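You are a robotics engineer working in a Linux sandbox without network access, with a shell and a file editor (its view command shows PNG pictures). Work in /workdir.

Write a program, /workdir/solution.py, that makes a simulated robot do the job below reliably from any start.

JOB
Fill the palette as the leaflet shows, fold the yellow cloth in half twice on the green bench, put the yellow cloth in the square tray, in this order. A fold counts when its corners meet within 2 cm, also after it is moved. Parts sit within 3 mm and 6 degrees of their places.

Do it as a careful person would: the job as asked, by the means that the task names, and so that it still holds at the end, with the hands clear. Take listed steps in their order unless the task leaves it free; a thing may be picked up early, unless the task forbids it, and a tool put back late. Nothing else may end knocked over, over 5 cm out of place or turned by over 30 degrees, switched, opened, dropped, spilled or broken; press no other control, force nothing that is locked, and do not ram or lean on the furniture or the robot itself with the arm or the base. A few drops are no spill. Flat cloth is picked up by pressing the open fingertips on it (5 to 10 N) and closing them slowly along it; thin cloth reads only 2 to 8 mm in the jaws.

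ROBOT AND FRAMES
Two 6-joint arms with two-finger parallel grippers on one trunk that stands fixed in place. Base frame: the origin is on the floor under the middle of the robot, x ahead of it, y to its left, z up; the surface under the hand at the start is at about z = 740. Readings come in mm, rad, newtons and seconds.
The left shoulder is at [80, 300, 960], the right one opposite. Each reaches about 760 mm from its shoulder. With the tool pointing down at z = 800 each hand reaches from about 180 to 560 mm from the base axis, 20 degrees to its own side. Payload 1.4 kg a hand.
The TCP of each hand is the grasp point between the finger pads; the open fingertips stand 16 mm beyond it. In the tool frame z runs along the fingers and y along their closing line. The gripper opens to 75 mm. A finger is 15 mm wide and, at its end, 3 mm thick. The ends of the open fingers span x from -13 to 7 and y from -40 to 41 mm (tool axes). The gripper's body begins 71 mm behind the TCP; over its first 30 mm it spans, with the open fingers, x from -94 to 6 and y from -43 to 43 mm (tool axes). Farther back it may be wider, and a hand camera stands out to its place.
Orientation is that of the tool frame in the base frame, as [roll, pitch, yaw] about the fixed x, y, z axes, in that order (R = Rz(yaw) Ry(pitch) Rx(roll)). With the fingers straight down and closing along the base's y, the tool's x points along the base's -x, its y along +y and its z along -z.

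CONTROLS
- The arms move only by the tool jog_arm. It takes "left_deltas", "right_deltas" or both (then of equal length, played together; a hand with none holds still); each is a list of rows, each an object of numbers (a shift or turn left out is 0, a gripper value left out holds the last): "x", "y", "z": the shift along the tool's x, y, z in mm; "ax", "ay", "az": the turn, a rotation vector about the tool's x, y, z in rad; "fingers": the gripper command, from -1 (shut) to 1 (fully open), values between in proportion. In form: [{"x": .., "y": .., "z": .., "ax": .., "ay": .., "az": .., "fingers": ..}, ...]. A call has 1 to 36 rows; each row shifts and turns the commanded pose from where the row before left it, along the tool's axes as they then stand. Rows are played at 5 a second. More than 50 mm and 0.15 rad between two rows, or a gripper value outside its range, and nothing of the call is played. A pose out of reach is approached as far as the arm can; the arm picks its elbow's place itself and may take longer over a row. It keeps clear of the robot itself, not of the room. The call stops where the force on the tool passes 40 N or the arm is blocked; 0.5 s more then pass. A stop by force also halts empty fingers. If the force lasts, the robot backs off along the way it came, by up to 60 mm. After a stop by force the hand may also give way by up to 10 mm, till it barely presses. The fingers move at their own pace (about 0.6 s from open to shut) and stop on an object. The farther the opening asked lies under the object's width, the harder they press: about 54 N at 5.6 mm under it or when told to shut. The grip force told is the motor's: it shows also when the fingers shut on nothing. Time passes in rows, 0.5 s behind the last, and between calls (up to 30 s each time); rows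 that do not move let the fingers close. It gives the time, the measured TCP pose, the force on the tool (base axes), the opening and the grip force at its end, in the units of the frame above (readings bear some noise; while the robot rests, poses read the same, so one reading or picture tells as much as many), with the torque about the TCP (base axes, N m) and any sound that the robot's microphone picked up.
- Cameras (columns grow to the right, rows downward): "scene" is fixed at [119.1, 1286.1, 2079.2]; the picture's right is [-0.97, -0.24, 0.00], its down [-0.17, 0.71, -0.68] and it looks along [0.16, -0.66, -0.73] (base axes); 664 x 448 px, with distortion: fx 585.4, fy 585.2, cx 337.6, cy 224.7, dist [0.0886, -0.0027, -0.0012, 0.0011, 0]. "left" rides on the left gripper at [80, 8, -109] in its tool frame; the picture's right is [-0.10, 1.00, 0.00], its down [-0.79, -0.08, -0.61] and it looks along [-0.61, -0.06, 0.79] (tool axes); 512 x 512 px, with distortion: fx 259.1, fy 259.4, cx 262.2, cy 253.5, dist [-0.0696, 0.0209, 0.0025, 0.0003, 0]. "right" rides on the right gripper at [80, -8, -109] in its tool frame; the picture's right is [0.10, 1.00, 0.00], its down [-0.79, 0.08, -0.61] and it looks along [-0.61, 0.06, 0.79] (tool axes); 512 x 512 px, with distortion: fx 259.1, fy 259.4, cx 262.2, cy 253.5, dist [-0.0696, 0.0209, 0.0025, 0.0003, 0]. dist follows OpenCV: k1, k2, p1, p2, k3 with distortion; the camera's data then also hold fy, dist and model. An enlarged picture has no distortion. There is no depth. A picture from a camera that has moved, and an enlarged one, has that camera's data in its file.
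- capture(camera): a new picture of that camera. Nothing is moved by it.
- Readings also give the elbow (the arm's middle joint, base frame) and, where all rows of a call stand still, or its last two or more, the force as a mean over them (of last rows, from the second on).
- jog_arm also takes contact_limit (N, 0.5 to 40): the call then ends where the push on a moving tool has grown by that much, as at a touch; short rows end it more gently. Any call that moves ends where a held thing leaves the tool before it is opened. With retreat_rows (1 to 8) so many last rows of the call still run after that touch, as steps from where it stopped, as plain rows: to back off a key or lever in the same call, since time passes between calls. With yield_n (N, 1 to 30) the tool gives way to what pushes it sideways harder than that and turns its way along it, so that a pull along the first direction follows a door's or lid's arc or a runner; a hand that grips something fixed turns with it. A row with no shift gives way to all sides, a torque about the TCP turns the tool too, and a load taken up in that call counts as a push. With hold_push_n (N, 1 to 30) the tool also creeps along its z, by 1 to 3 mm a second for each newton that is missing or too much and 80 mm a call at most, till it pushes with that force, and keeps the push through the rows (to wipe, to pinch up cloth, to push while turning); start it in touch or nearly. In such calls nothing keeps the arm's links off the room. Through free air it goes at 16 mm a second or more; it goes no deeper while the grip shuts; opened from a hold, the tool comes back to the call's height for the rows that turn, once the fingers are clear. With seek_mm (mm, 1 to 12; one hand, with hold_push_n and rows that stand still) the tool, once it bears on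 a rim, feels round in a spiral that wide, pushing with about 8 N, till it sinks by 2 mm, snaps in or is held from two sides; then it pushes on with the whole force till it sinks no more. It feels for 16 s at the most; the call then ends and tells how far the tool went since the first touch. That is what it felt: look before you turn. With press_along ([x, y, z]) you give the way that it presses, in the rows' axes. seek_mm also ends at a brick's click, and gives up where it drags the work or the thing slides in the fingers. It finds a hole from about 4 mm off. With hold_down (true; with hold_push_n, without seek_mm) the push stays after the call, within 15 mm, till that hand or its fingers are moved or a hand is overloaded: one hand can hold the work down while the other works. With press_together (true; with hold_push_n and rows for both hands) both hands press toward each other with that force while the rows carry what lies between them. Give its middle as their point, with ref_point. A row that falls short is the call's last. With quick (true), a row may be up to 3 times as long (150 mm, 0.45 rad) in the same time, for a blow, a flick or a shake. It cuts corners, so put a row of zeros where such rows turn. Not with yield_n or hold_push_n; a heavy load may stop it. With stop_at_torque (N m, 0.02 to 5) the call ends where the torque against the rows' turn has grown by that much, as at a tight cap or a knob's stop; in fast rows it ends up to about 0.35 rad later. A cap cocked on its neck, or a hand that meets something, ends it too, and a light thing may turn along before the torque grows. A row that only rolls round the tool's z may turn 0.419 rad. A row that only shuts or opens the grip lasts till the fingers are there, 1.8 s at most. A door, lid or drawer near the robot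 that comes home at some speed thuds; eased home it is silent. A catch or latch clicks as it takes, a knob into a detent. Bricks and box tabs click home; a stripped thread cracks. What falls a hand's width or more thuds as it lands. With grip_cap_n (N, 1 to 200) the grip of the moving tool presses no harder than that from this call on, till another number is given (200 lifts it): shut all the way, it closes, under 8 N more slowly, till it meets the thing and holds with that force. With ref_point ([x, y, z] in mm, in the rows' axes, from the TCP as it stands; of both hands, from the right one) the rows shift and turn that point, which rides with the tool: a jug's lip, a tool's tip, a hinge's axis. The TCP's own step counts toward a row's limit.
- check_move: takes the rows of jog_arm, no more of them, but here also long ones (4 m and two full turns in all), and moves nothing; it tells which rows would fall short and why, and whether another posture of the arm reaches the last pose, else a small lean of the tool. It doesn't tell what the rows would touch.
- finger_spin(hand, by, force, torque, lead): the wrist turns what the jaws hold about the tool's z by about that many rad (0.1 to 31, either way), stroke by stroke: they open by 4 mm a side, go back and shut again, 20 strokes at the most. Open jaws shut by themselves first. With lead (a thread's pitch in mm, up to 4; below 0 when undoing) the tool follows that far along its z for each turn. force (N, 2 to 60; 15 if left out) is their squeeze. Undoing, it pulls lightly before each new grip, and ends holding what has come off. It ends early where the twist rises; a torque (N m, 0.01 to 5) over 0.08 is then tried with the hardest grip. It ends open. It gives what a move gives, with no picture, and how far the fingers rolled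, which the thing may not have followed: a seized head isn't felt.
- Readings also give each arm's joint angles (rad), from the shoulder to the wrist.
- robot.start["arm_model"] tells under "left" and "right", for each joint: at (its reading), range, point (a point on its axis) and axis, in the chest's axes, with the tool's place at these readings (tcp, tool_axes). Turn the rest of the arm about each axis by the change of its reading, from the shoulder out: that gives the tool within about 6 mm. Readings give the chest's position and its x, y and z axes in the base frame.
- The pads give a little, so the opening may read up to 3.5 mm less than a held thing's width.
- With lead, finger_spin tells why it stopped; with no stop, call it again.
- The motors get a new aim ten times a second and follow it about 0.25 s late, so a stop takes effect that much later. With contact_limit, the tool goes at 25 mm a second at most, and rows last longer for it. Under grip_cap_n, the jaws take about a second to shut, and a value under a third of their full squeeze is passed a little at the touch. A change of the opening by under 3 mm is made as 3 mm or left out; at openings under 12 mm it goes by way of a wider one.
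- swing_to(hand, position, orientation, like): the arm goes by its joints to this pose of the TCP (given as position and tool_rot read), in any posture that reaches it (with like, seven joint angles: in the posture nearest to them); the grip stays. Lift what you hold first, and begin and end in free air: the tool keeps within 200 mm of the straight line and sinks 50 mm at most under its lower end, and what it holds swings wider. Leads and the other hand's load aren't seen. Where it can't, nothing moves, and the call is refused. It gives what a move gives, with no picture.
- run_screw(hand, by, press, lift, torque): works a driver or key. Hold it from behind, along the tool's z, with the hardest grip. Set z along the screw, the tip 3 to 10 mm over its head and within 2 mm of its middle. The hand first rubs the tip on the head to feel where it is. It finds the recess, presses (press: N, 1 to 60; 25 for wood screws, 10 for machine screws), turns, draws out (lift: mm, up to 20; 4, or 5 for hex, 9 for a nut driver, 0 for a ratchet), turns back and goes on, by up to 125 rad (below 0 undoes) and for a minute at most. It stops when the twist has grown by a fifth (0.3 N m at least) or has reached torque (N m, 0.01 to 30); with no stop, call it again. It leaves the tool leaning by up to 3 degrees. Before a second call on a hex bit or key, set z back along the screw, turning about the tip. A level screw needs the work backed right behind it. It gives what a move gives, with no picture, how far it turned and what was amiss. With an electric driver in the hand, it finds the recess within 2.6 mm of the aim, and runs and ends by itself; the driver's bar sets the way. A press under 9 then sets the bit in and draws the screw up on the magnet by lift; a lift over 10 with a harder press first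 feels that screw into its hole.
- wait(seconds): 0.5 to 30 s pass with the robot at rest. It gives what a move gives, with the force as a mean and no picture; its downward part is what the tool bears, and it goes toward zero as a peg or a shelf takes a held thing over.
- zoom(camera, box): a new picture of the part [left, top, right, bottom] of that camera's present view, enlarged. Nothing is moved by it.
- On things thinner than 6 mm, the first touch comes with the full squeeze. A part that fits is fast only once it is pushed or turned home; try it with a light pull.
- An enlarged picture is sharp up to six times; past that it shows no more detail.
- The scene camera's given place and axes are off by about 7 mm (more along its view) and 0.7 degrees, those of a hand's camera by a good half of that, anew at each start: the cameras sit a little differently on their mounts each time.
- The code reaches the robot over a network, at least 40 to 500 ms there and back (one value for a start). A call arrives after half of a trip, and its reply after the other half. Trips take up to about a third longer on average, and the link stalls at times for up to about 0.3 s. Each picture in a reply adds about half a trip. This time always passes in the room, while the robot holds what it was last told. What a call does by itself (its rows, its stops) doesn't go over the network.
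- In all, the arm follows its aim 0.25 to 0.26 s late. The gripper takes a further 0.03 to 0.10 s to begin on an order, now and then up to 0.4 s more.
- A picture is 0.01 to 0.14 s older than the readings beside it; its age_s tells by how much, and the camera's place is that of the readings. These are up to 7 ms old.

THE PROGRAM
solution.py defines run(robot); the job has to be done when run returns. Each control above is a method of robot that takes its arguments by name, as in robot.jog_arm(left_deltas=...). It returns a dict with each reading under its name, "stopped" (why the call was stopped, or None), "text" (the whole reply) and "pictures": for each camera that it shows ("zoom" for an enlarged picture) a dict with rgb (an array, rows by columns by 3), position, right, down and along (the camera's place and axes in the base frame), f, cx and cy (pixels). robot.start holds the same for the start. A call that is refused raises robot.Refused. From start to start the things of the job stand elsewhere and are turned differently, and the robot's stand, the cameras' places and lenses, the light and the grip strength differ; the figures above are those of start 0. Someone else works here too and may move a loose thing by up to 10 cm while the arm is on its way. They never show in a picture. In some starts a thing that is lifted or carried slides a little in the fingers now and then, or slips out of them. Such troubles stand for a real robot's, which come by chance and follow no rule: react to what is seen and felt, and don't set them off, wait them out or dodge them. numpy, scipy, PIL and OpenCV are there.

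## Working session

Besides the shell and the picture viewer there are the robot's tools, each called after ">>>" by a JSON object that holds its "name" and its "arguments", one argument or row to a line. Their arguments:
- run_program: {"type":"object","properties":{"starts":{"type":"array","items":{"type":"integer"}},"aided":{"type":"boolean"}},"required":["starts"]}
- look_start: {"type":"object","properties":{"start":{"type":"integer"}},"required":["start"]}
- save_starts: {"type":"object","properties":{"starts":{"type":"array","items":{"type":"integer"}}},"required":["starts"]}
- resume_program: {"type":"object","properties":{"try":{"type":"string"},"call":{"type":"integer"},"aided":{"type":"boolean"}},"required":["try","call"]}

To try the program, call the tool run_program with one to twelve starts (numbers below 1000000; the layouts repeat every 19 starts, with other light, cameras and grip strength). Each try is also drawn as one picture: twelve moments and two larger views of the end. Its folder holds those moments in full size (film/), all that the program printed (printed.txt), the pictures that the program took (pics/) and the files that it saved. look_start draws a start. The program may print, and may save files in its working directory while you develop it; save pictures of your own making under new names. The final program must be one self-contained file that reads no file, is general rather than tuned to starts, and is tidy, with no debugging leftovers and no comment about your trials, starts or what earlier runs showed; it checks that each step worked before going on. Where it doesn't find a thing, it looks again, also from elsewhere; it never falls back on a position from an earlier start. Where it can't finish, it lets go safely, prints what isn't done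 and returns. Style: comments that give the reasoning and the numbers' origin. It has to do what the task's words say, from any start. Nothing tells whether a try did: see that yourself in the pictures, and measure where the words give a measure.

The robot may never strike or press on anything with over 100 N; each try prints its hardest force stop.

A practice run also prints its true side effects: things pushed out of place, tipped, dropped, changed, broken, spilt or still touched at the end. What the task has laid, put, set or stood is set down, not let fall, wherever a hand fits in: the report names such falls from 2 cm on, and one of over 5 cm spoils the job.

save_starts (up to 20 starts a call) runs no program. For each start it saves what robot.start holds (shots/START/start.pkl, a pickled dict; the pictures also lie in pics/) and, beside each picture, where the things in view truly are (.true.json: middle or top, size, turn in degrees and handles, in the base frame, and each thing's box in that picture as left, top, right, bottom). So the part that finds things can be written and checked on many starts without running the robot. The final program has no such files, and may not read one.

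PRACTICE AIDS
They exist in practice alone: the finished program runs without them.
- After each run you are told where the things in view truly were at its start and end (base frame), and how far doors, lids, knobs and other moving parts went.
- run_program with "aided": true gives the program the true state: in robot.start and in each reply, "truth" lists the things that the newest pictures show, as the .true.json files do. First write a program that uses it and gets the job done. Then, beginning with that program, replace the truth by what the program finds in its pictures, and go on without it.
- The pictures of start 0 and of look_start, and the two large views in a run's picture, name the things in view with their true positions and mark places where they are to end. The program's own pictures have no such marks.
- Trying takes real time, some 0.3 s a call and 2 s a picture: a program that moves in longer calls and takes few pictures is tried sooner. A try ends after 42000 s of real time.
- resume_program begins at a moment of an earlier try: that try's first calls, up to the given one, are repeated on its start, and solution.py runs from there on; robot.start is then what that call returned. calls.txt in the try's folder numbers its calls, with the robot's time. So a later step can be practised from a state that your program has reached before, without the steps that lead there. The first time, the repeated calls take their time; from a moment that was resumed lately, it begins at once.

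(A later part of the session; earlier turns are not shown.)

```bash
cd /workdir; cat src/70_fold.py | sed -n 420,725p; cat src/90_run.py
```

```text
                       for short, up in stations] for arm, hold in self.holds.items()}
        self.rig.move_both(paths, step=step)
        return {arm: path[-1] for arm, path in paths.items()}

    def lay_hem(self, half):
        """Lays the lower half of the hanging cloth away from the robot, and comes back over it; gives the hem's corners or None."""
        arms, hem = self.rig.arms, self.hem
        self.swing(half, hem, 1, (160, 155))
        self.carry(half, (hem + 215, 100), (hem + 185, 112), (hem + 148, 110), step=24)
        report('  back')  #dev
        corners = self.sight_hem({arm: np.array([hem + 5, self.place[1] + arm.side * SIDE / 2, BENCH]) for arm in arms}, 60)
        if corners is None:
            return None
        line = corners[arms[0]] - corners[arms[1]]
        if abs(norm(line) - SIDE) > 18 or abs(line[0]) > 55:
            note('  bad hem', line)  #dev
            return None
        # Cloth doesn't slide on cloth, so the fold has to roll to its place while the upper half is still in the air.
        self.over_hem(corners, half, (60, 98), (40, 74))
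        report('  near')  #dev
        return self.sight_hem(corners, 36) or corners

    def let_unroll(self, poses, way):
        """Lets go of borders with the fingers pointing ahead, so that their loops open before their rims touch down."""
        rig = self.rig
        poses = {arm: pitched(T, -way, 0.6) for arm, T in poses.items()}
        rig.move_both({arm: [T] for arm, T in poses.items()}, step=12)
        rig.settle(poses, 2, 2)
        report('  over'); note('   tips', [tips_of(arm.pose) for arm in rig.arms], 'floor', [round(self.holds[a].floor) for a in rig.arms])  #dev
        # The hind finger stands while the jaws open.
        poses = {arm: shifted(T, T[:3, 1] * np.sign(T[:3, 1] @ way) * 18) for arm, T in poses.items()}
        rig.move_both({arm: [T] for arm, T in poses.items()}, step=18, opening=40)
        rig.move_both({arm: [shifted(T, -T[:3, 2] * 30), above(arm, BENCH + 65, shifted(T, -T[:3, 2] * 30))] for arm, T in poses.items()}, step=15)

    def fold_once(self, half):
        """Lays the lower half of the hanging cloth on the bench and the upper half onto it; tells whether it could."""
        rig = self.rig
        TAG[0] = 'fold1'  #dev
        for _ in range(2):
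            corners = self.lay_hem(half)
            if corners:
                break
            self.carry(half, (self.hem + 140, 200), (self.hem + 20, SIDE + 20), step=35)
            rig.wait(1.0)
        else:
            return False
        self.let_unroll(self.over_hem(corners, half, (20, 44), (9, 25), (0, 8), step=14), np.cross(UP, unit(corners[rig.left] - corners[rig.right])))
        report('DROPPED')  #dev
        self.folded, self.rounds, self.spot = True, 0, at_height([self.hem + 75, self.place[1]], BENCH)
        self.tries[0] += 1
        self.pat_border(corners[rig.left], corners[rig.right])
        report('FOLD1')  #dev
        return True

    def pat_border(self, start, end):
        """Presses down the ridge that is left behind the top layer's border; the open fingers do two places at once."""
        rig, arm = self.rig, self.rig.left
        way = unit(start - end)
        far = np.cross(way, UP)
        rig.move(rig.right, above(rig.right), parked(rig.right))
        for site in np.linspace(start - way * 54, end + way * 54, 3):
            rig.move(arm, *[self.sideways(arm, site + far * 38 + UP * up, way) for up in (50, 22)], opening=JAW)
            rig.play({arm: [self.sideways(arm, site + far * 28 + UP * up, way) for up in (0, 24)]}, step=8)
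        rig.move(arm, above(arm, BENCH + 70))

    # ---- checking a fold, and undoing it

    def gap_at(self, arm):
        """How far apart the corners lie that ought to meet at the folded cloth's near corner on a hand's side.

        One picture is taken from outside and one from above. A kink or a stain may pass for a rim in one, so the better counts.
        """
        rig, gaps = self.rig, []
        way, far = self.cloth.axes()
        corner, outward = self.cloth.frame()[3 if arm is rig.left else 0], unit(way * arm.side - far)
        other = rig.other(arm)
        rig.move(other, above(other, BENCH + 130, shifted(other.goal, [0, other.side * max(0, 330 - other.side * other.goal[1, 3]), 0])))
        for lean in (0.28, 0.0):
            poses = (above(arm, BENCH + 55, camera_on(arm, hand_down(heading(-outward) + turn, lean), corner, 190, (0, -0.35)))
                     for turn in (0, 0.3, -0.3, 0.6, -0.6, 0.9, -0.9))
            T = next((T for T in poses if self.bench.allows(arm, T, BENCH + 45, 0.04)), None)
            if T is None:
                continue
            rig.move(arm, T, opening=JAW)
            view = rig.look(arm, corner, 170)
            points = stacked_corners(view, corner, outward)
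            if points is not None:
                ray = unit(points[0] - view.pose[:3, 3])
                points = points - np.outer(points @ ray, ray)  # a picture doesn't tell how far away they are
                gaps.append(norm(points[:, None] - points).max())
        note('  GAP', arm.name, np.round(gaps), 'log', len(LOG) - 1); DEV_GAP(gaps)  #dev
        return min(gaps, default=np.inf)

    def open_up(self):
        """Turns the top layer back from the near left corner: first the second fold's, then the first one's.

        That leaves the hem's corners free, for the next try to begin with.
        """
        rig, arm, frame = self.rig, self.rig.left, self.cloth.frame()
        twice = frame[3, 1] - frame[0, 1] < 0.75 * SIDE
        rig.move(rig.right, parked(rig.right))
        site = self.take_top(arm, frame[3], np.pi / 2 if twice else 0.0, 2 * ONE_LAYER - 0.5 if twice else ONE_LAYER + 0.5)
        self.folded = twice
        way = np.array([0, -245.0, 0] if twice else [min(240, self.place[0] + SIDE / 2 - 10 - site[0]), -15, 0])
        self.trail(arm, *[(site + share * way, up) for share, up in ((0.2, 95), (0.53, 105), (0.82, 60), (1, 14))])

    # ---- the second fold, and the tray

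    def sideways(self, arm, tips, way, pitch=0.0, lean=0.0):
        """A hand's pose with the jaws closing along `way`, and pitched toward it; more, or leant outward, where the reach needs it."""
        for more, out in EASINGS:
            T = pitched(on_tips(tips, hand_down(heading(way) - np.pi / 2, lean + out)), way, pitch + arm.side * more)
            if more >= 0 and self.bench.allows(arm, T, BENCH + 33, 0.05, 24):
                return T
        raise Disturbed("a point is out of reach")

    def ploughing(self, arm, rim, way, opening, lean):
        """The level stance from which a hand ploughs a rim; it is turned, and at last leant, where the reach needs it."""
        for more, turn in sorted(((more, turn) for more in np.arange(14) / 20 for turn in np.arange(-5, 5) / 10), key=lambda each: each[0] + 0.4 * abs(each[1])):
            closing = level(heading(way) + turn)
            T = on_tips(rim + closing * (opening / 2 - BEYOND - 4 * abs(turn)), hand_down(heading(closing) - np.pi / 2, lean + more))
            stroke = [pitched(shifted(T, closing * go + UP * up), -closing, tilt) for go, up, tilt in ((0, -8, 0.05), (0, 14, 0.05), (opening / 3, 0, 0.17))]
            if all(self.bench.allows(arm, each, BENCH + 10, 0.03, opening) for each in stroke):
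                return T
        raise Disturbed("the cloth's rim is out of reach")

    def plough(self, arm, corner, along, way, least, lean=0.0):
        """Takes all layers at the cloth's right edge, `along` it from a corner, till the jaws read `least`; `way` points into the cloth.

        Gives the corner's place, on the flat cloth, from the line that the jaws hold.
        """
        rig = self.rig
        for opening in BITE + np.array([0, 4, 8]):
            rig.move(arm, above(arm, BENCH + 45, self.ploughing(arm, corner + along, way, opening, lean)), opening=opening)
            view = rig.look(arm, corner + along, 200)
            # Far from the corner, only the rim counts.
            corner = outermost(view, corner, -unit(way + unit(along)), 65) if norm(along) < 50 else corner
            rim = None if corner is None else outermost(view, corner + along, -way, 40, 8)
            if rim is None:
                raise Disturbed("the cloth isn't where it was")
            corner = at_height(corner, BENCH)
            corner = corner + way * ((rim - corner) @ way)
            note('  rim', arm.name, 'corner', corner, 'log', len(LOG) - 1); before = own()  #dev
            T = self.ploughing(arm, corner + along, way, opening, lean)
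            # The cloth stays with the inner finger from where that comes down.
            down = pinch(rig, arm, T, opening, PRESS + 2, level(yaw_of(T) + np.pi / 2), 2.0, 2.0)
            held = at_height(corner - tips_of(down) - down[:3, 1] * opening / 2, 0)
            note('  PLOUGH', arm.name, opening, 'w', arm.width, 'down', tips_of(down) - tips_of(T), 'slid', tips_of(arm.pose) - tips_of(down), 'lean', round(np.arccos(-T[2, 2]), 2), round(yaw_of(T), 2), (own() - before)[IDX].astype(int).tolist(), 'corner', held[:2], 'held', DEV_HELD(arm))  #dev
            rig.play({arm: [above(arm, tips_of(arm.pose)[2] + 14, arm.pose)]}, step=10)
            if arm.width > least:
                return held
            self.let_go([arm])
        raise Disturbed("the jaws don't catch the cloth")

    def sight_corner(self, arm, guess, way, onward, reach):
        """Where a corner of the cloth would lie if it were flat, from its two edges; these run back from it against `way` and along `onward`."""
        view = self.rig.look(arm, guess + (onward - way) * 20, 230)
        tip = outermost(view, guess, unit(way - onward), reach)
        if tip is None:
            return None
        edges = [outermost(view, tip + along * 40, out, 35, 6) for along, out in ((-way, -onward), (onward, way))]
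        note('   sight', arm.name, 'tip', tip, 'edges', edges, 'true', min(own(), key=lambda p: norm(p - tip) + p[2]), 'log', len(LOG) - 1)  #dev
        hem, side = (tip if edge is None else edge for edge in edges)
        return at_height(hem + way * ((side - hem) @ way), BENCH)

    def fold_again(self):
        """Turns the right half of the doubled cloth over onto the left half, like a page.

        The left hand takes the two corners: it can end with its fingers pointing back along the
        page, which then slides out of them without a bend. The right hand takes the first fold's end.
        """
        rig, frame = self.rig, self.cloth.frame()
        left, right = rig.arms
        way, far = self.cloth.axes()
        TAG[0] = 'fold2'  #dev
        lower = frame[3] - way * 12  # outlines show too large, and the plough drags the cloth a little
        draw_back(rig)
        rig.move_both({left: [self.sideways(left, frame[0] + way * 60 + far * 30 + UP * 110, way)],
                       right: [self.sideways(right, frame[1] - way * 130 + UP * 110, way, 0, -0.3)]}, opening=40)
        corner = self.plough(left, frame[0], far * 26, way, 2.35)
        self.tries[1] += 1
        starts = {left: at_height(tips_of(left.pose), BENCH)}
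        rig.move(left, self.sideways(left, starts[left] + way * 8 + UP * 28, way, 0.15), step=12)
        report('  lifted'); note('   held', DEV_HELD(left)); rig.look(left, starts[left] + corner * 0.6, 130)  #dev
        # Pitched to the left, this hand makes room for the other one. It draws the fold's end along a little.
        rig.move(left, self.sideways(left, starts[left] + way * 30 + UP * 34, way, 0.68, 0.1), step=12)
        self.plough(right, frame[1] + (way - far) * 20, -far * 20, way, 1.2, -0.2)
        # The edge between the hands has 15 to 20 mm of slack. Pulled taut, it would fling them apart when one lets go.
        starts[right] = at_height(tips_of(right.pose), BENCH) + far * 15
        span = (starts[right] - tips_of(left.pose)) @ far
        # From the lower corners to each hand, once the page lies flat; 11 mm of it unroll from the left jaws.
        holds = {left: way * (corner @ way + 11) - far * (corner @ far + 1)}
        holds[right] = far * (holds[left] @ far + span) - way * 42
        # How each hand is pitched and leant, at the start and at the end.
        turns = {left: np.array([(0.68, 0.1), (0.8, 0.0)]), right: np.array([(-0.55, -0.2), (-0.7, 0.1)])}

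        def over(short, up):
            """The hands' poses `short` of where the cloth in their jaws would end on the lower corners."""
            share = 1 - short / (SIDE - 64)
            return {arm: self.sideways(arm, start + share * (lower + holds[arm] - start) + UP * max(up, 26 * (arm is right)), way,
                                       *turns[arm][0] + share * (turns[arm][1] - turns[arm][0])) for arm, start in starts.items()}

        def go(*stations, step=22):
            rig.move_both({arm: [over(*station)[arm] for station in stations] for arm in rig.arms}, step=step)
            if min(left.width, right.width) < 1:
                raise Disturbed("the cloth slipped out of a hand")

        go((210, 60), step=15)
        report('  up'); note('   held', DEV_HELD(left), 'span', round(span))  #dev
        # The fold rolls only one way, so the page stays slack till the lower corners have been seen.
        go((170, 88), (130, 96), (95, 88), (70, 80), (50, 62), (34, 46))
        seen = self.sight_corner(left, lower, way, far, 40)
        report('  close'); note('   lower', lower, 'seen', seen, 'holds', holds[left][:2], 'held', DEV_HELD(left))  #dev
        lower = lower if seen is None or norm(seen - lower) > 30 else seen
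        go((14, 26), (0, 14), step=12)
        rig.settle({left: over(0, 14)[left]}, 2.5, 1)
        report('  over'); note('   tips', [tips_of(arm.pose) for arm in rig.arms], 'off', [tips_of(arm.pose) - tips_of(over(0, 14)[arm]) for arm in rig.arms]); rig.look(left, lower, 180)  #dev
        # The hind finger stands while the jaws open, and the fold's end unrolls ahead of it.
        T = right.within_reach(shifted(right.pose, right.pose[:3, 1] * 8))
        right.aim = right.read
        rig.move(right, T, step=8, opening=22)
        rig.move(right, right.within_reach(shifted(T, UP * 45 - way * 15)), right.within_reach(shifted(T, UP * 90 - way * 110)), step=20)
        report('  right off')  #dev
        left.aim = left.read
        T = shifted(left.pose, -left.pose[:3, 1] * 7)
        rig.move(left, T, step=7, opening=17)
        rig.move(left, shifted(T, way * 34 + UP * 12), shifted(T, way * 50 + UP * 50), step=10)
        self.spot = lower + (far - way) * SIDE / 4
        report('FOLD2'); rig.look(left, lower, 180)  #dev

    def put_in_tray(self):
        """Brings the tray up to the folded cloth, and draws the cloth over the wall by the middle of its last fold.

        The hand is pitched toward the cloth. That rolls the fold up into a stiff rod, which takes all layers along alike.
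        """
        rig, arm, frame = self.rig, self.rig.left, self.cloth.frame()
        way, far = self.cloth.axes()
        TAG[0] = 'tray'  #dev
        middle = (frame[0] + frame[1]) / 2
        goal = pose(at_height(middle - way * (TRAY_HALF + 32), TRAY_FLOOR), rot_z(heading(far)))
        goal[0, 3] = max(goal[0, 3], self.bench.near + TRAY_HALF - 15)
        self.move_tray(goal, 14, 0.1)
        rig.move_both({rig.right: [parked(rig.right)], arm: [self.sideways(arm, middle + way * 30 + UP * 110, way)]}, opening=40)
        self.plough(arm, frame[0], far * 70, way, 2.0)
        start = at_height(tips_of(arm.pose), BENCH)
        # The cloth trails 135 mm behind the jaws, in a tray that is 208 mm wide inside.
        inside = at_height(self.tray[:3, 3] - way * 56 - start + far * ((start - middle) @ far), 0)
        self.spot = self.tray[:3, 3]
        rig.move(arm, *[self.sideways(arm, start + share * inside + UP * up, way, 0.8) for share, up in
                        ((-0.03, 24), (0.03, 42), (0.12, 58), (0.45, 58), (0.8, 50), (0.92, 40), (1, 24))], step=16)
        self.let_go([arm], 26)
        report('TRAY')  #dev

    # ---- the steps

    def advance(self, stalled):
        """Looks at the cloth and does what comes next; tells whether it lies well folded in the tray."""
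        rig = self.rig
        TAG[0] = 'look'  #dev
        cloth = self.cloth = see_cloth(rig, self.spot)
        DEV_SEEN(self)  #dev
        self.holds, self.spot = {}, cloth.middle
        in_tray, sound = self.out_from_tray(cloth.middle) < 0, self.folded and not stalled
        # The job allows 20 mm, and the pictures err by some. Every try leaves kinks, so the next is less and less likely to be better.
        first, second = 29 + 3 * self.tries[0], 20 + 2 * self.tries[1]
        if sound and in_tray:
            TAG[0] = 'intray'  #dev
            self.gap = self.gap_at(rig.left)
            if self.out_from_tray(cloth.frame()).max() < 12 and self.gap < second + 2:
                return True
        elif sound and cloth.lies_as(SIDE / 2, SIDE / 2):
            TAG[0] = 'stack'  #dev
            if self.gap_at(rig.left) < second:
                return self.put_in_tray()
        elif sound and cloth.lies_as(SIDE, SIDE / 2):
            TAG[0] = 'check1'  #dev
            if all(self.gap_at(arm) < first for arm in rig.arms):
                return self.fold_again()
        TAG[0] = 'open' if self.folded else 'round%d' % self.rounds  #dev
        self.folded &= not in_tray
        if self.move_tray(self.tray_aside, 22, 0.14):
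            self.spot = self.tray[:3, 3] if in_tray else self.spot
        elif in_tray or stalled:
            self.fetch()
        elif self.folded:
            self.open_up()
        else:
            self.spread()

    def fold_into_tray(self):
        mishaps = 0  # in a row
        self.plan_room()
        for _ in range(45):
            try:
                if self.advance(mishaps % 4 == 3):
                    return
                mishaps = 0
            except Disturbed as error:
                trouble(error)  #dev
                mishaps += 1
                self.put_down()
        raise GiveUp("the cloth's corners don't come to meet")


# ------------------------------------------------------------------ the job

def do_job(rig, to_do):
    """Takes the steps in their order, and strikes each off the list once it is seen to be done."""
    filler = Filler(rig, calibrate(rig))
    filler.fill()
    to_do.remove("fill the palette")

    # Where the palette's end lies in the cloth's place, it is pushed aside for the while.
    home = filler.palette[1, 3]
    end = apply(filler.palette, at_height([1, 1], 0) * np.c_[CORNERS * PALETTE_HALF, np.zeros(4)])[:, 1].min()
    filler.slide_palette(home + max(0, RIGHTMOST + SIDE / 2 + 12 - end))
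    folder = Folder(rig, filler.palette)
    try:
        folder.fold_into_tray()
        to_do.remove("fold the cloth twice")
        to_do.remove("put the cloth in the tray")
        print(f"The cloth lies in the tray; its corners are seen {folder.gap:.0f} mm apart.")
    finally:
        TAG[0] = 'home'  #dev
        if folder.tray_home is not None:
            folder.move_tray(folder.tray_home, 20, 0.2)
        filler.slide_palette(home)
        to_do.remove("put tray and palette back")

    # The cloth may have brushed a pan out of its well.
    filler.check_palette()
    if len(filler.seated) < len(STEPS):
        to_do.append("fill the palette")
        filler.fill()
        to_do.remove("fill the palette")


def run(robot):
    rig = Rig(robot)
    to_do = ["fill the palette", "fold the cloth twice", "put the cloth in the tray", "put tray and palette back"]
    try:
        do_job(rig, to_do)
    except (GiveUp, Disturbed, robot.Refused) as error:
        trouble(error)  #dev
        print(f"Stopped: {error}. Not done: {', '.join(to_do) or 'the last check'}.")
    for arm in rig.arms:
        rig.fingers([arm], max(arm.opening, 30))
        step_aside(rig, arm, 50)
```

```bash
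cd /workdir; cat src/10_base.py src/50_tray.py
```

```text
import cv2
import numpy as np
from scipy import ndimage
from scipy.optimize import least_squares
from scipy.spatial.transform import Rotation

# Lengths are in mm and angles in rad. A pose is a 4 x 4 matrix in the base frame.
DEG = np.pi / 180
UP = np.array([0.0, 0.0, 1.0])
BENCH = 740.0  # height of the bench top; the calibration takes it as its datum


class GiveUp(Exception):
    """A step can't be done."""


class Disturbed(Exception):
    """A move didn't run as planned; the step has to look again and start over."""


# ------------------------------------------------------------------ geometry

def rot_x(a):
    c, s = np.cos(a), np.sin(a)
    return np.array([[1, 0, 0], [0, c, -s], [0, s, c]])


def rot_y(a):
    c, s = np.cos(a), np.sin(a)
    return np.array([[c, 0, s], [0, 1, 0], [-s, 0, c]])


def rot_z(a):
    c, s = np.cos(a), np.sin(a)
    return np.array([[c, -s, 0], [s, c, 0], [0, 0, 1]])


def rot(vector):
    return cv2.Rodrigues(np.array(vector, float))[0]


def rot_vector(R):
    return Rotation.from_matrix(R).as_rotvec()


def pose(p=(0, 0, 0), R=np.eye(3)):
    T = np.eye(4)
    T[:3, :3], T[:3, 3] = R, p
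    return T


def inverse(T):
    return pose(-T[:3, :3].T @ T[:3, 3], T[:3, :3].T)


def apply(T, points):
    return np.asarray(points, float) @ T[:3, :3].T + T[:3, 3]


def shifted(T, by):
    return pose(T[:3, 3] + by, T[:3, :3])


def norm(v):
    return np.linalg.norm(v, axis=-1)


def unit(v):
    v = np.asarray(v, float)
    return v / np.maximum(norm(v), 1e-9)[..., None]


def heading(v):
    return np.arctan2(v[1], v[0])


def level(angle):
    """The level unit vector with that heading."""
    return np.array([np.cos(angle), np.sin(angle), 0.0])


def wrap(angle):
    return (angle + np.pi) % (2 * np.pi) - np.pi


def at_height(xy, z):
    return np.array([xy[0], xy[1], z], float)


def hand_down(yaw, lean=0.0, toward=None):
    """Fingers down with the camera looking along `yaw`, then leant so that they point `toward` a heading."""
    toward = yaw if toward is None else toward
    return rot_z(toward) @ rot_y(-lean) @ rot_z(yaw - toward) @ rot_y(np.pi)


# ------------------------------------------------------------------ the arms

# Link lengths of robot.start["arm_model"], brought to zero angles. Joints: base yaw, three
# parallel pitches, wrist yaw, roll. The left arm is the mirror image of the right one.
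UPPER_ARM, FOREARM, WRIST, SHOULDER_OUT = 264.0, np.array([-60.0, 0, 245.0]), 74.0, 20.0
WRIST_TO_TCP = np.array([44.0, 0, 166.3])
# The joints' ranges. The arm is straight at an elbow angle of 0.24 rad; near that it jitters and may flip.
JOINT_LOW = np.array([-2.5, -1.53, 0.45, -1.53, -1.53, -2.05])
JOINT_HIGH = np.array([2.5, 2.05, 3.05, 1.53, 1.53, 2.05])
ROW_MM, ROW_RAD, CALL_ROWS = 45.0, 0.135, 36  # just inside the limits of jog_arm
ROW_JOINT = 0.16  # what a joint follows in one row without falling behind
STIFFNESS = np.array([80, 80, 80, 10, 10, 10.0])  # N m/rad, from the torque that is read for a joint's lag
JAW = 75.0
# What the calibration expects of an arm (see Arm.set_errors), and the spread about it.
USUAL_ERRORS = np.r_[np.zeros(6), np.array([0.3, 0.1, 0.9]) * DEG, np.zeros(9)]
ERROR_SPREAD = np.r_[np.array([0.7, 0.6, 0.6, 2.0, 2.0, 3.0, 0.3, 0.3, 0.3]) * DEG,
                     np.full(3, 4.0), np.full(3, 0.4 * DEG), np.full(3, 4.0)]


def hand_points(opening):
    """Outermost points of a hand (tool axes): four of the fingertips, then finger roots, camera and wrist motors."""
    tip, root = opening / 2 + 2.5, max(43, opening / 2 + 30)
    return np.array([[x, side * y, z] for x, y, z in
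                     [(6, tip, 16), (-4, tip, 16), (10, root, -68), (-94, root, -68), (98, 22, -95), (98, 22, -130),
                      (-95, 45, -170), (5, 45, -170), (-95, 45, -280), (5, 45, -280)] for side in (-1, 1)], float)


class Arm:
    """Kinematics of one arm, and the map between the poses that are read and the true ones."""

    def __init__(self, name, start):
        self.name = name
        self.side = 1 if name == "left" else -1
        self.base = np.array([60.0, 300.0 * self.side, 960.0])
        self.update(start)
        self.aim = self.read                # the commanded pose, in the terms of the readings
        self.opening = self.width           # the commanded opening
        self.given_mount = inverse(self.read) @ camera_pose(start["pictures"][name])
        self.white_balance = np.ones(3, np.float32)
        self.set_errors(USUAL_ERRORS)
        self.lens = View(start["pictures"][name], self)

    def update(self, reply):
        turn = Rotation.from_euler("xyz", reply[self.name + "_tool_rot"]).as_matrix()
        self.read = pose(reply[self.name + "_position"], turn)
        self.width = reply[self.name + "_gripper_width"]
        self.force = np.array(reply[self.name + "_ft_force"])

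    def set_errors(self, errors):
        """Six joint zero errors, three sags, the camera's shift and turn, and the TCP's error amid its work space."""
        self.errors = errors
        middle = self.joints(pose(self.base + [330, 0, -160], hand_down(0)))
        self.offset = errors[15:18] + (self.forward(middle) - self.forward(middle + self.bend(middle)))[:3, 3]
        self.mount = pose(self.given_mount[:3, 3] + errors[9:12], rot(errors[12:15]) @ self.given_mount[:3, :3])

    def bend(self, q):
        """How far the links stand from their motors: a zero error, and a sag that grows with the lever."""
        upper, fore, hand = np.sin(q[1]), np.sin(q[1] + q[2] - 0.24), np.sin(q[1] + q[2] + q[3])
        levers = [0, upper + 0.6 * fore + 0.2 * hand - 0.8, fore + 0.3 * hand - 0.9, hand, 0, 0]
        return self.errors[:6] + np.r_[0, self.errors[6:9], 0, 0] * levers

    def forward(self, q):
        pitch = np.cumsum(q[1:4])
        wrist = (rot_y(pitch[0]) @ UP * UPPER_ARM + rot_y(pitch[1]) @ FOREARM
                 + rot_y(pitch[2]) @ UP * WRIST + [SHOULDER_OUT, 0, 0])
        R = rot_z(q[0]) @ rot_y(pitch[2]) @ rot_x(q[4]) @ rot_z(q[5])
        return pose(self.base + rot_z(q[0]) @ wrist + R @ WRIST_TO_TCP, R)

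    def joints(self, T):
        """The elbow-up joint angles of a pose; too far away, they are those of the straight arm."""
        wrist = T[:3, 3] - T[:3, :3] @ WRIST_TO_TCP - self.base
        yaw = heading(wrist)
        M = rot_z(-yaw) @ T[:3, :3]
        pitch = np.arctan2(M[0, 2], M[2, 2]) % (2 * np.pi)
        out = norm(wrist[:2]) - SHOULDER_OUT - WRIST * np.sin(pitch)
        up = wrist[2] - WRIST * np.cos(pitch)
        fore = norm(FOREARM)
        bow = np.arccos(np.clip((out ** 2 + up ** 2 - UPPER_ARM ** 2 - fore ** 2) / (2 * UPPER_ARM * fore), -1, 1))
        shoulder = np.arctan2(out, up) - np.arctan2(fore * np.sin(bow), UPPER_ARM + fore * np.cos(bow))
        elbow = bow + np.arctan2(-FOREARM[0], FOREARM[2])
        return np.array([yaw, shoulder, elbow, pitch - shoulder - elbow,
                         -np.arcsin(np.clip(M[1, 2], -1, 1)), np.arctan2(M[1, 0], M[1, 1])])

    def true_of(self, read):
        q = self.joints(read)
        return shifted(self.forward(q + self.bend(q)), self.offset)

    def motors_for(self, T):
        q = self.joints(shifted(T, -self.offset))
        return q - self.bend(q - self.bend(q))

    def read_of(self, T):
        return self.forward(self.motors_for(T))

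    def slack(self, T):
        """How far (rad) the nearest joint is from its end at a true pose; below 0 it is out of reach."""
        q = self.joints(shifted(T, -self.offset))
        both = np.array([q, q - self.bend(q)])  # the links have their stops, the motors their ranges
        # Near the straight arm, the elbow turns about three times as fast as the other joints.
        return min((both - JOINT_LOW).min(), (JOINT_HIGH - both).min(), (q[2] - JOINT_LOW[2]) / 3)

    def within_reach(self, T):
        """A waypoint in free air, or the nearest that the joints allow."""
        if self.slack(T) > 0.02:
            return T
        q = np.clip(self.joints(shifted(T, -self.offset)), JOINT_LOW + 0.12, JOINT_HIGH - 0.12)
        return shifted(self.forward(q), self.offset)

    @property
    def pose(self):
        return self.true_of(self.read)

    @property
    def goal(self):
        """The true pose that the present command stands for."""
        return self.true_of(self.aim)

    def between(self, start, q_end, share):
        """A straight line for the TCP, with the turn of a move by joints, which never winds the wrist up."""
        q_start = self.joints(start)
        by_joints = self.forward(q_start + share * (q_end - q_start))
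        straight = pose((1 - share) * start[:3, 3] + share * self.forward(q_end)[:3, 3], by_joints[:3, :3])
        for part in np.linspace(1, 0, 11):
            T = shifted(by_joints, part * (straight[:3, 3] - by_joints[:3, 3]))
            q = self.joints(T)
            if np.all(q > JOINT_LOW) and np.all(q < JOINT_HIGH):
                break
        return T


class Rig:
    """The robot: moves in true poses, and pictures with true camera poses."""

    def __init__(self, robot):
        self.robot = robot
        self.left, self.right = Arm("left", robot.start), Arm("right", robot.start)
        self.arms = (self.left, self.right)
        self.moved = False

    def other(self, arm):
        return self.right if arm is self.left else self.left

    def take(self, reply):
        for arm in self.arms:
            arm.update(reply)
        return reply

    def wait(self, seconds=0.5):
        self.take(self.robot.wait(seconds=seconds))

    def rest(self):
        """Waits till the hands stand still. Once they were seen to swing, one calm reading may be chance."""
        needed = int(self.moved)
        for _ in range(12):
            if needed == 0:
                break
            before = [arm.read for arm in self.arms]
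            self.wait()
            gone = max(norm(arm.read[:3, 3] - T[:3, 3]) for arm, T in zip(self.arms, before))
            needed = needed - 1 if gone < 0.5 else 1 + (gone > 1.5)
        self.moved = False

    def send(self, rows, **options):
        """Plays rows ({arm: list}); gives why they were stopped, or None."""
        self.moved = True
        for first in range(0, len(next(iter(rows.values()))), CALL_ROWS):
            deltas = {arm.name + "_deltas": part[first:first + CALL_ROWS] for arm, part in rows.items()}
            reply = self.take(self.robot.jog_arm(**deltas, **options))
            if reply["stopped"] or "out of reach" in reply["text"]:
                return reply["stopped"] or "the hand fell short"
        return None

    def play(self, paths, step=ROW_MM, opening=None, loaded=False, **options):
        """Moves the arms together through true poses ({arm: [poses]}), `step` mm a row at most.

        `opening` holds for the whole move, or is a list with one for each pose. `loaded` tells
        that the hands are meant to end held back by something.
        """
        aims, openings = {arm: [arm.aim] for arm in paths}, []
        for index, ends in enumerate(zip(*paths.values())):
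            if any(arm.slack(T) < 0 for arm, T in zip(paths, ends)):
                raise Disturbed("a pose is out of reach")
            goals = [arm.motors_for(T) for arm, T in zip(paths, ends)]
            count = 1
            while True:
                legs = [[aims[arm][-1]] + [arm.between(aims[arm][-1], q, (i + 1) / count) for i in range(count)]
                        for arm, q in zip(paths, goals)]
                steps = [inverse(a) @ b for leg in legs for a, b in zip(leg, leg[1:])]
                turns = [np.abs(np.diff([arm.joints(T) for T in leg], axis=0)).max() for arm, leg in zip(paths, legs)]
                excess = max(max(norm(d[:3, 3]) / step, norm(rot_vector(d[:3, :3])) / ROW_RAD) for d in steps)
                excess = max(excess, min(max(turns) / ROW_JOINT, 30 / count)) / (3 if options.get("quick") else 1)
                if excess <= 1:
                    break
                count = int(np.ceil(count * excess))
            for arm, leg in zip(paths, legs):
                aims[arm] += leg[1:]
            openings += [opening[index] if np.ndim(opening) else opening] * count
        rows = {arm: [] for arm in aims}
        for arm, chain in aims.items():
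            for a, b, width in zip(chain, chain[1:], openings):
                arm.opening, d = arm.opening if width is None else width, inverse(a) @ b
                rows[arm].append(row(d[:3, 3], rot_vector(d[:3, :3]), arm.opening))
        stopped = self.send(rows, **options)
        for arm, chain in aims.items():
            # The robot doesn't tell its command, and shifts it at stops and after pressing. In free
            # air the tool rests within 5 mm of it, so the readings draw the belief back.
            miss = inverse(chain[-1]) @ arm.read
            share = 1.0 if stopped else 0.0 if loaded else 1.0 if norm(miss[:3, 3]) > 7 else 0.4
            arm.aim = chain[-1] @ pose(share * miss[:3, 3], rot(share * rot_vector(miss[:3, :3])))
        return stopped

    def move_both(self, paths, **options):
        stopped = self.play(paths, **options)
        if stopped:
            raise Disturbed(stopped)

    def move(self, arm, *path, **options):
        self.move_both({arm: list(path)}, **options)

    def settle(self, goals, within=1.5, tries=4):
        """Takes out what the joints' friction leaves between the hands and their poses ({arm: pose})."""
        for _ in range(tries):
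            off = {arm: [T] for arm, T in goals.items() if norm(T[:3, 3] - arm.pose[:3, 3]) > within}
            if not off:
                return
            for arm in off:
                arm.aim = arm.read
            self.move_both(off)

    def fingers(self, arms, opening, rows=1, **options):
        """Brings the jaws to an opening, evenly over so many rows."""
        steps = {arm: [{"fingers": finger_command(w)} for w in np.linspace(arm.opening, opening, rows + 1)[1:]] for arm in arms}
        for arm in arms:
            arm.opening = opening
        return self.send(steps, **options)

    def look(self, arm, point=None, span=None):
        """A picture of a hand's camera; with a point, enlarged so that it is `span` mm wide there."""
        self.rest()  # a picture is older than the pose that comes with it
        if point is None:
            picture = self.robot.capture(camera=arm.name)["pictures"][arm.name]
        else:
            local = apply(inverse(arm.pose @ arm.mount), point)
            half = np.clip(span / 2 * arm.lens.focal[0] / norm(local), 43, 255)
            middle = np.clip(arm.lens.pixels(local), half, 512 - half)
            box = [int(v) for v in (*(middle - half), *(middle + half))]
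            picture = self.robot.zoom(camera=arm.name, box=box)["pictures"]["zoom"]
        arm.read = camera_pose(picture) @ inverse(arm.given_mount)
        return View(picture, arm)


def finger_command(opening):
    return float(np.clip(2 * opening / JAW - 1, -1, 1))


def row(shift, turn, opening):
    return dict(zip(("x", "y", "z", "ax", "ay", "az", "fingers"), map(float, [*shift, *turn, finger_command(opening)])))


def camera_pose(picture):
    axes = np.column_stack([picture["right"], picture["down"], picture["along"]])
    return pose(picture["position"], Rotation.from_matrix(axes).as_matrix())


# ------------------------------------------------------------------ the tray

TRAY_HALF, TRAY_WALL = 110.0, 6.0
TRAY_FLOOR, TRAY_TOP = BENCH + 5, BENCH + 30


def find_tray(views):
    """The tray's pose at the height of its floor, turned by less than 45 degrees."""
    def shape(x, y):
        out = np.maximum(abs(x), abs(y)) - TRAY_HALF
        band, around = (out > -18) & (out < 0), (out >= 0) & (out < 18)
        return band / band.sum() - around / around.sum()

    # Upright walls stand where the pictures show wood both at their foot and at their top.
    grid = Bench.grid
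    wood, other = np.zeros((2,) + grid.shape)
    for view in views:
        green, wooden, _ = materials(view)
        wood += view.from_above(wooden, grid, TRAY_TOP)
        other += np.maximum(view.from_above(green, grid, BENCH), view.from_above(green, grid, TRAY_TOP))
    score, T = match_shape(np.clip(wood, 0, 1) * np.clip(1 - other, 0, 1), grid, shape, 185, np.arange(-45, 45, 1.5) * DEG)
    if score < 0.55:
        raise Disturbed("the tray is nowhere to be seen")
    return shifted(T, UP * TRAY_FLOOR)


def slide_tray(rig, bench, tray, goal):
    """Takes the tray by its right wall, and slides it along the bench to another pose: sideways first, then in or out."""
    arm = rig.right
    wall = at_height(apply(tray, [0, TRAY_WALL / 2 - TRAY_HALF, 0]), TRAY_TOP - 14)
    moves = [T @ inverse(tray) for T in (shifted(goal, [tray[0, 3] - goal[0, 3], 0, 0]), goal)]
    ways = [(cost, T) for cost, T in stances(bench, arm, wall, heading(tray[:3, 1]))
            if all(bench.allows(arm, move @ T, BENCH + 25, 0.04) for move in moves)]
    if not ways:
        raise Disturbed("the hand can't get at the tray")
    T = min(ways, key=lambda way: way[0])[1]
    rig.move(arm, above(arm), above(arm, BENCH + 90, T), shifted(T, UP * 30), opening=26)
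    rig.settle({arm: shifted(T, UP * 30)}, 2, 2)
    rig.move(arm, T, step=10)
    rig.fingers([arm], 0)
    held = 2 < arm.width < 10
    if held:
        rig.move(arm, *[move @ T for move in moves], step=15)
    rig.fingers([arm], 22)
    rig.move(arm, shifted(arm.pose, UP * 30), above(arm), step=25)
    if not held:
        raise Disturbed("the jaws didn't close on the tray")
```

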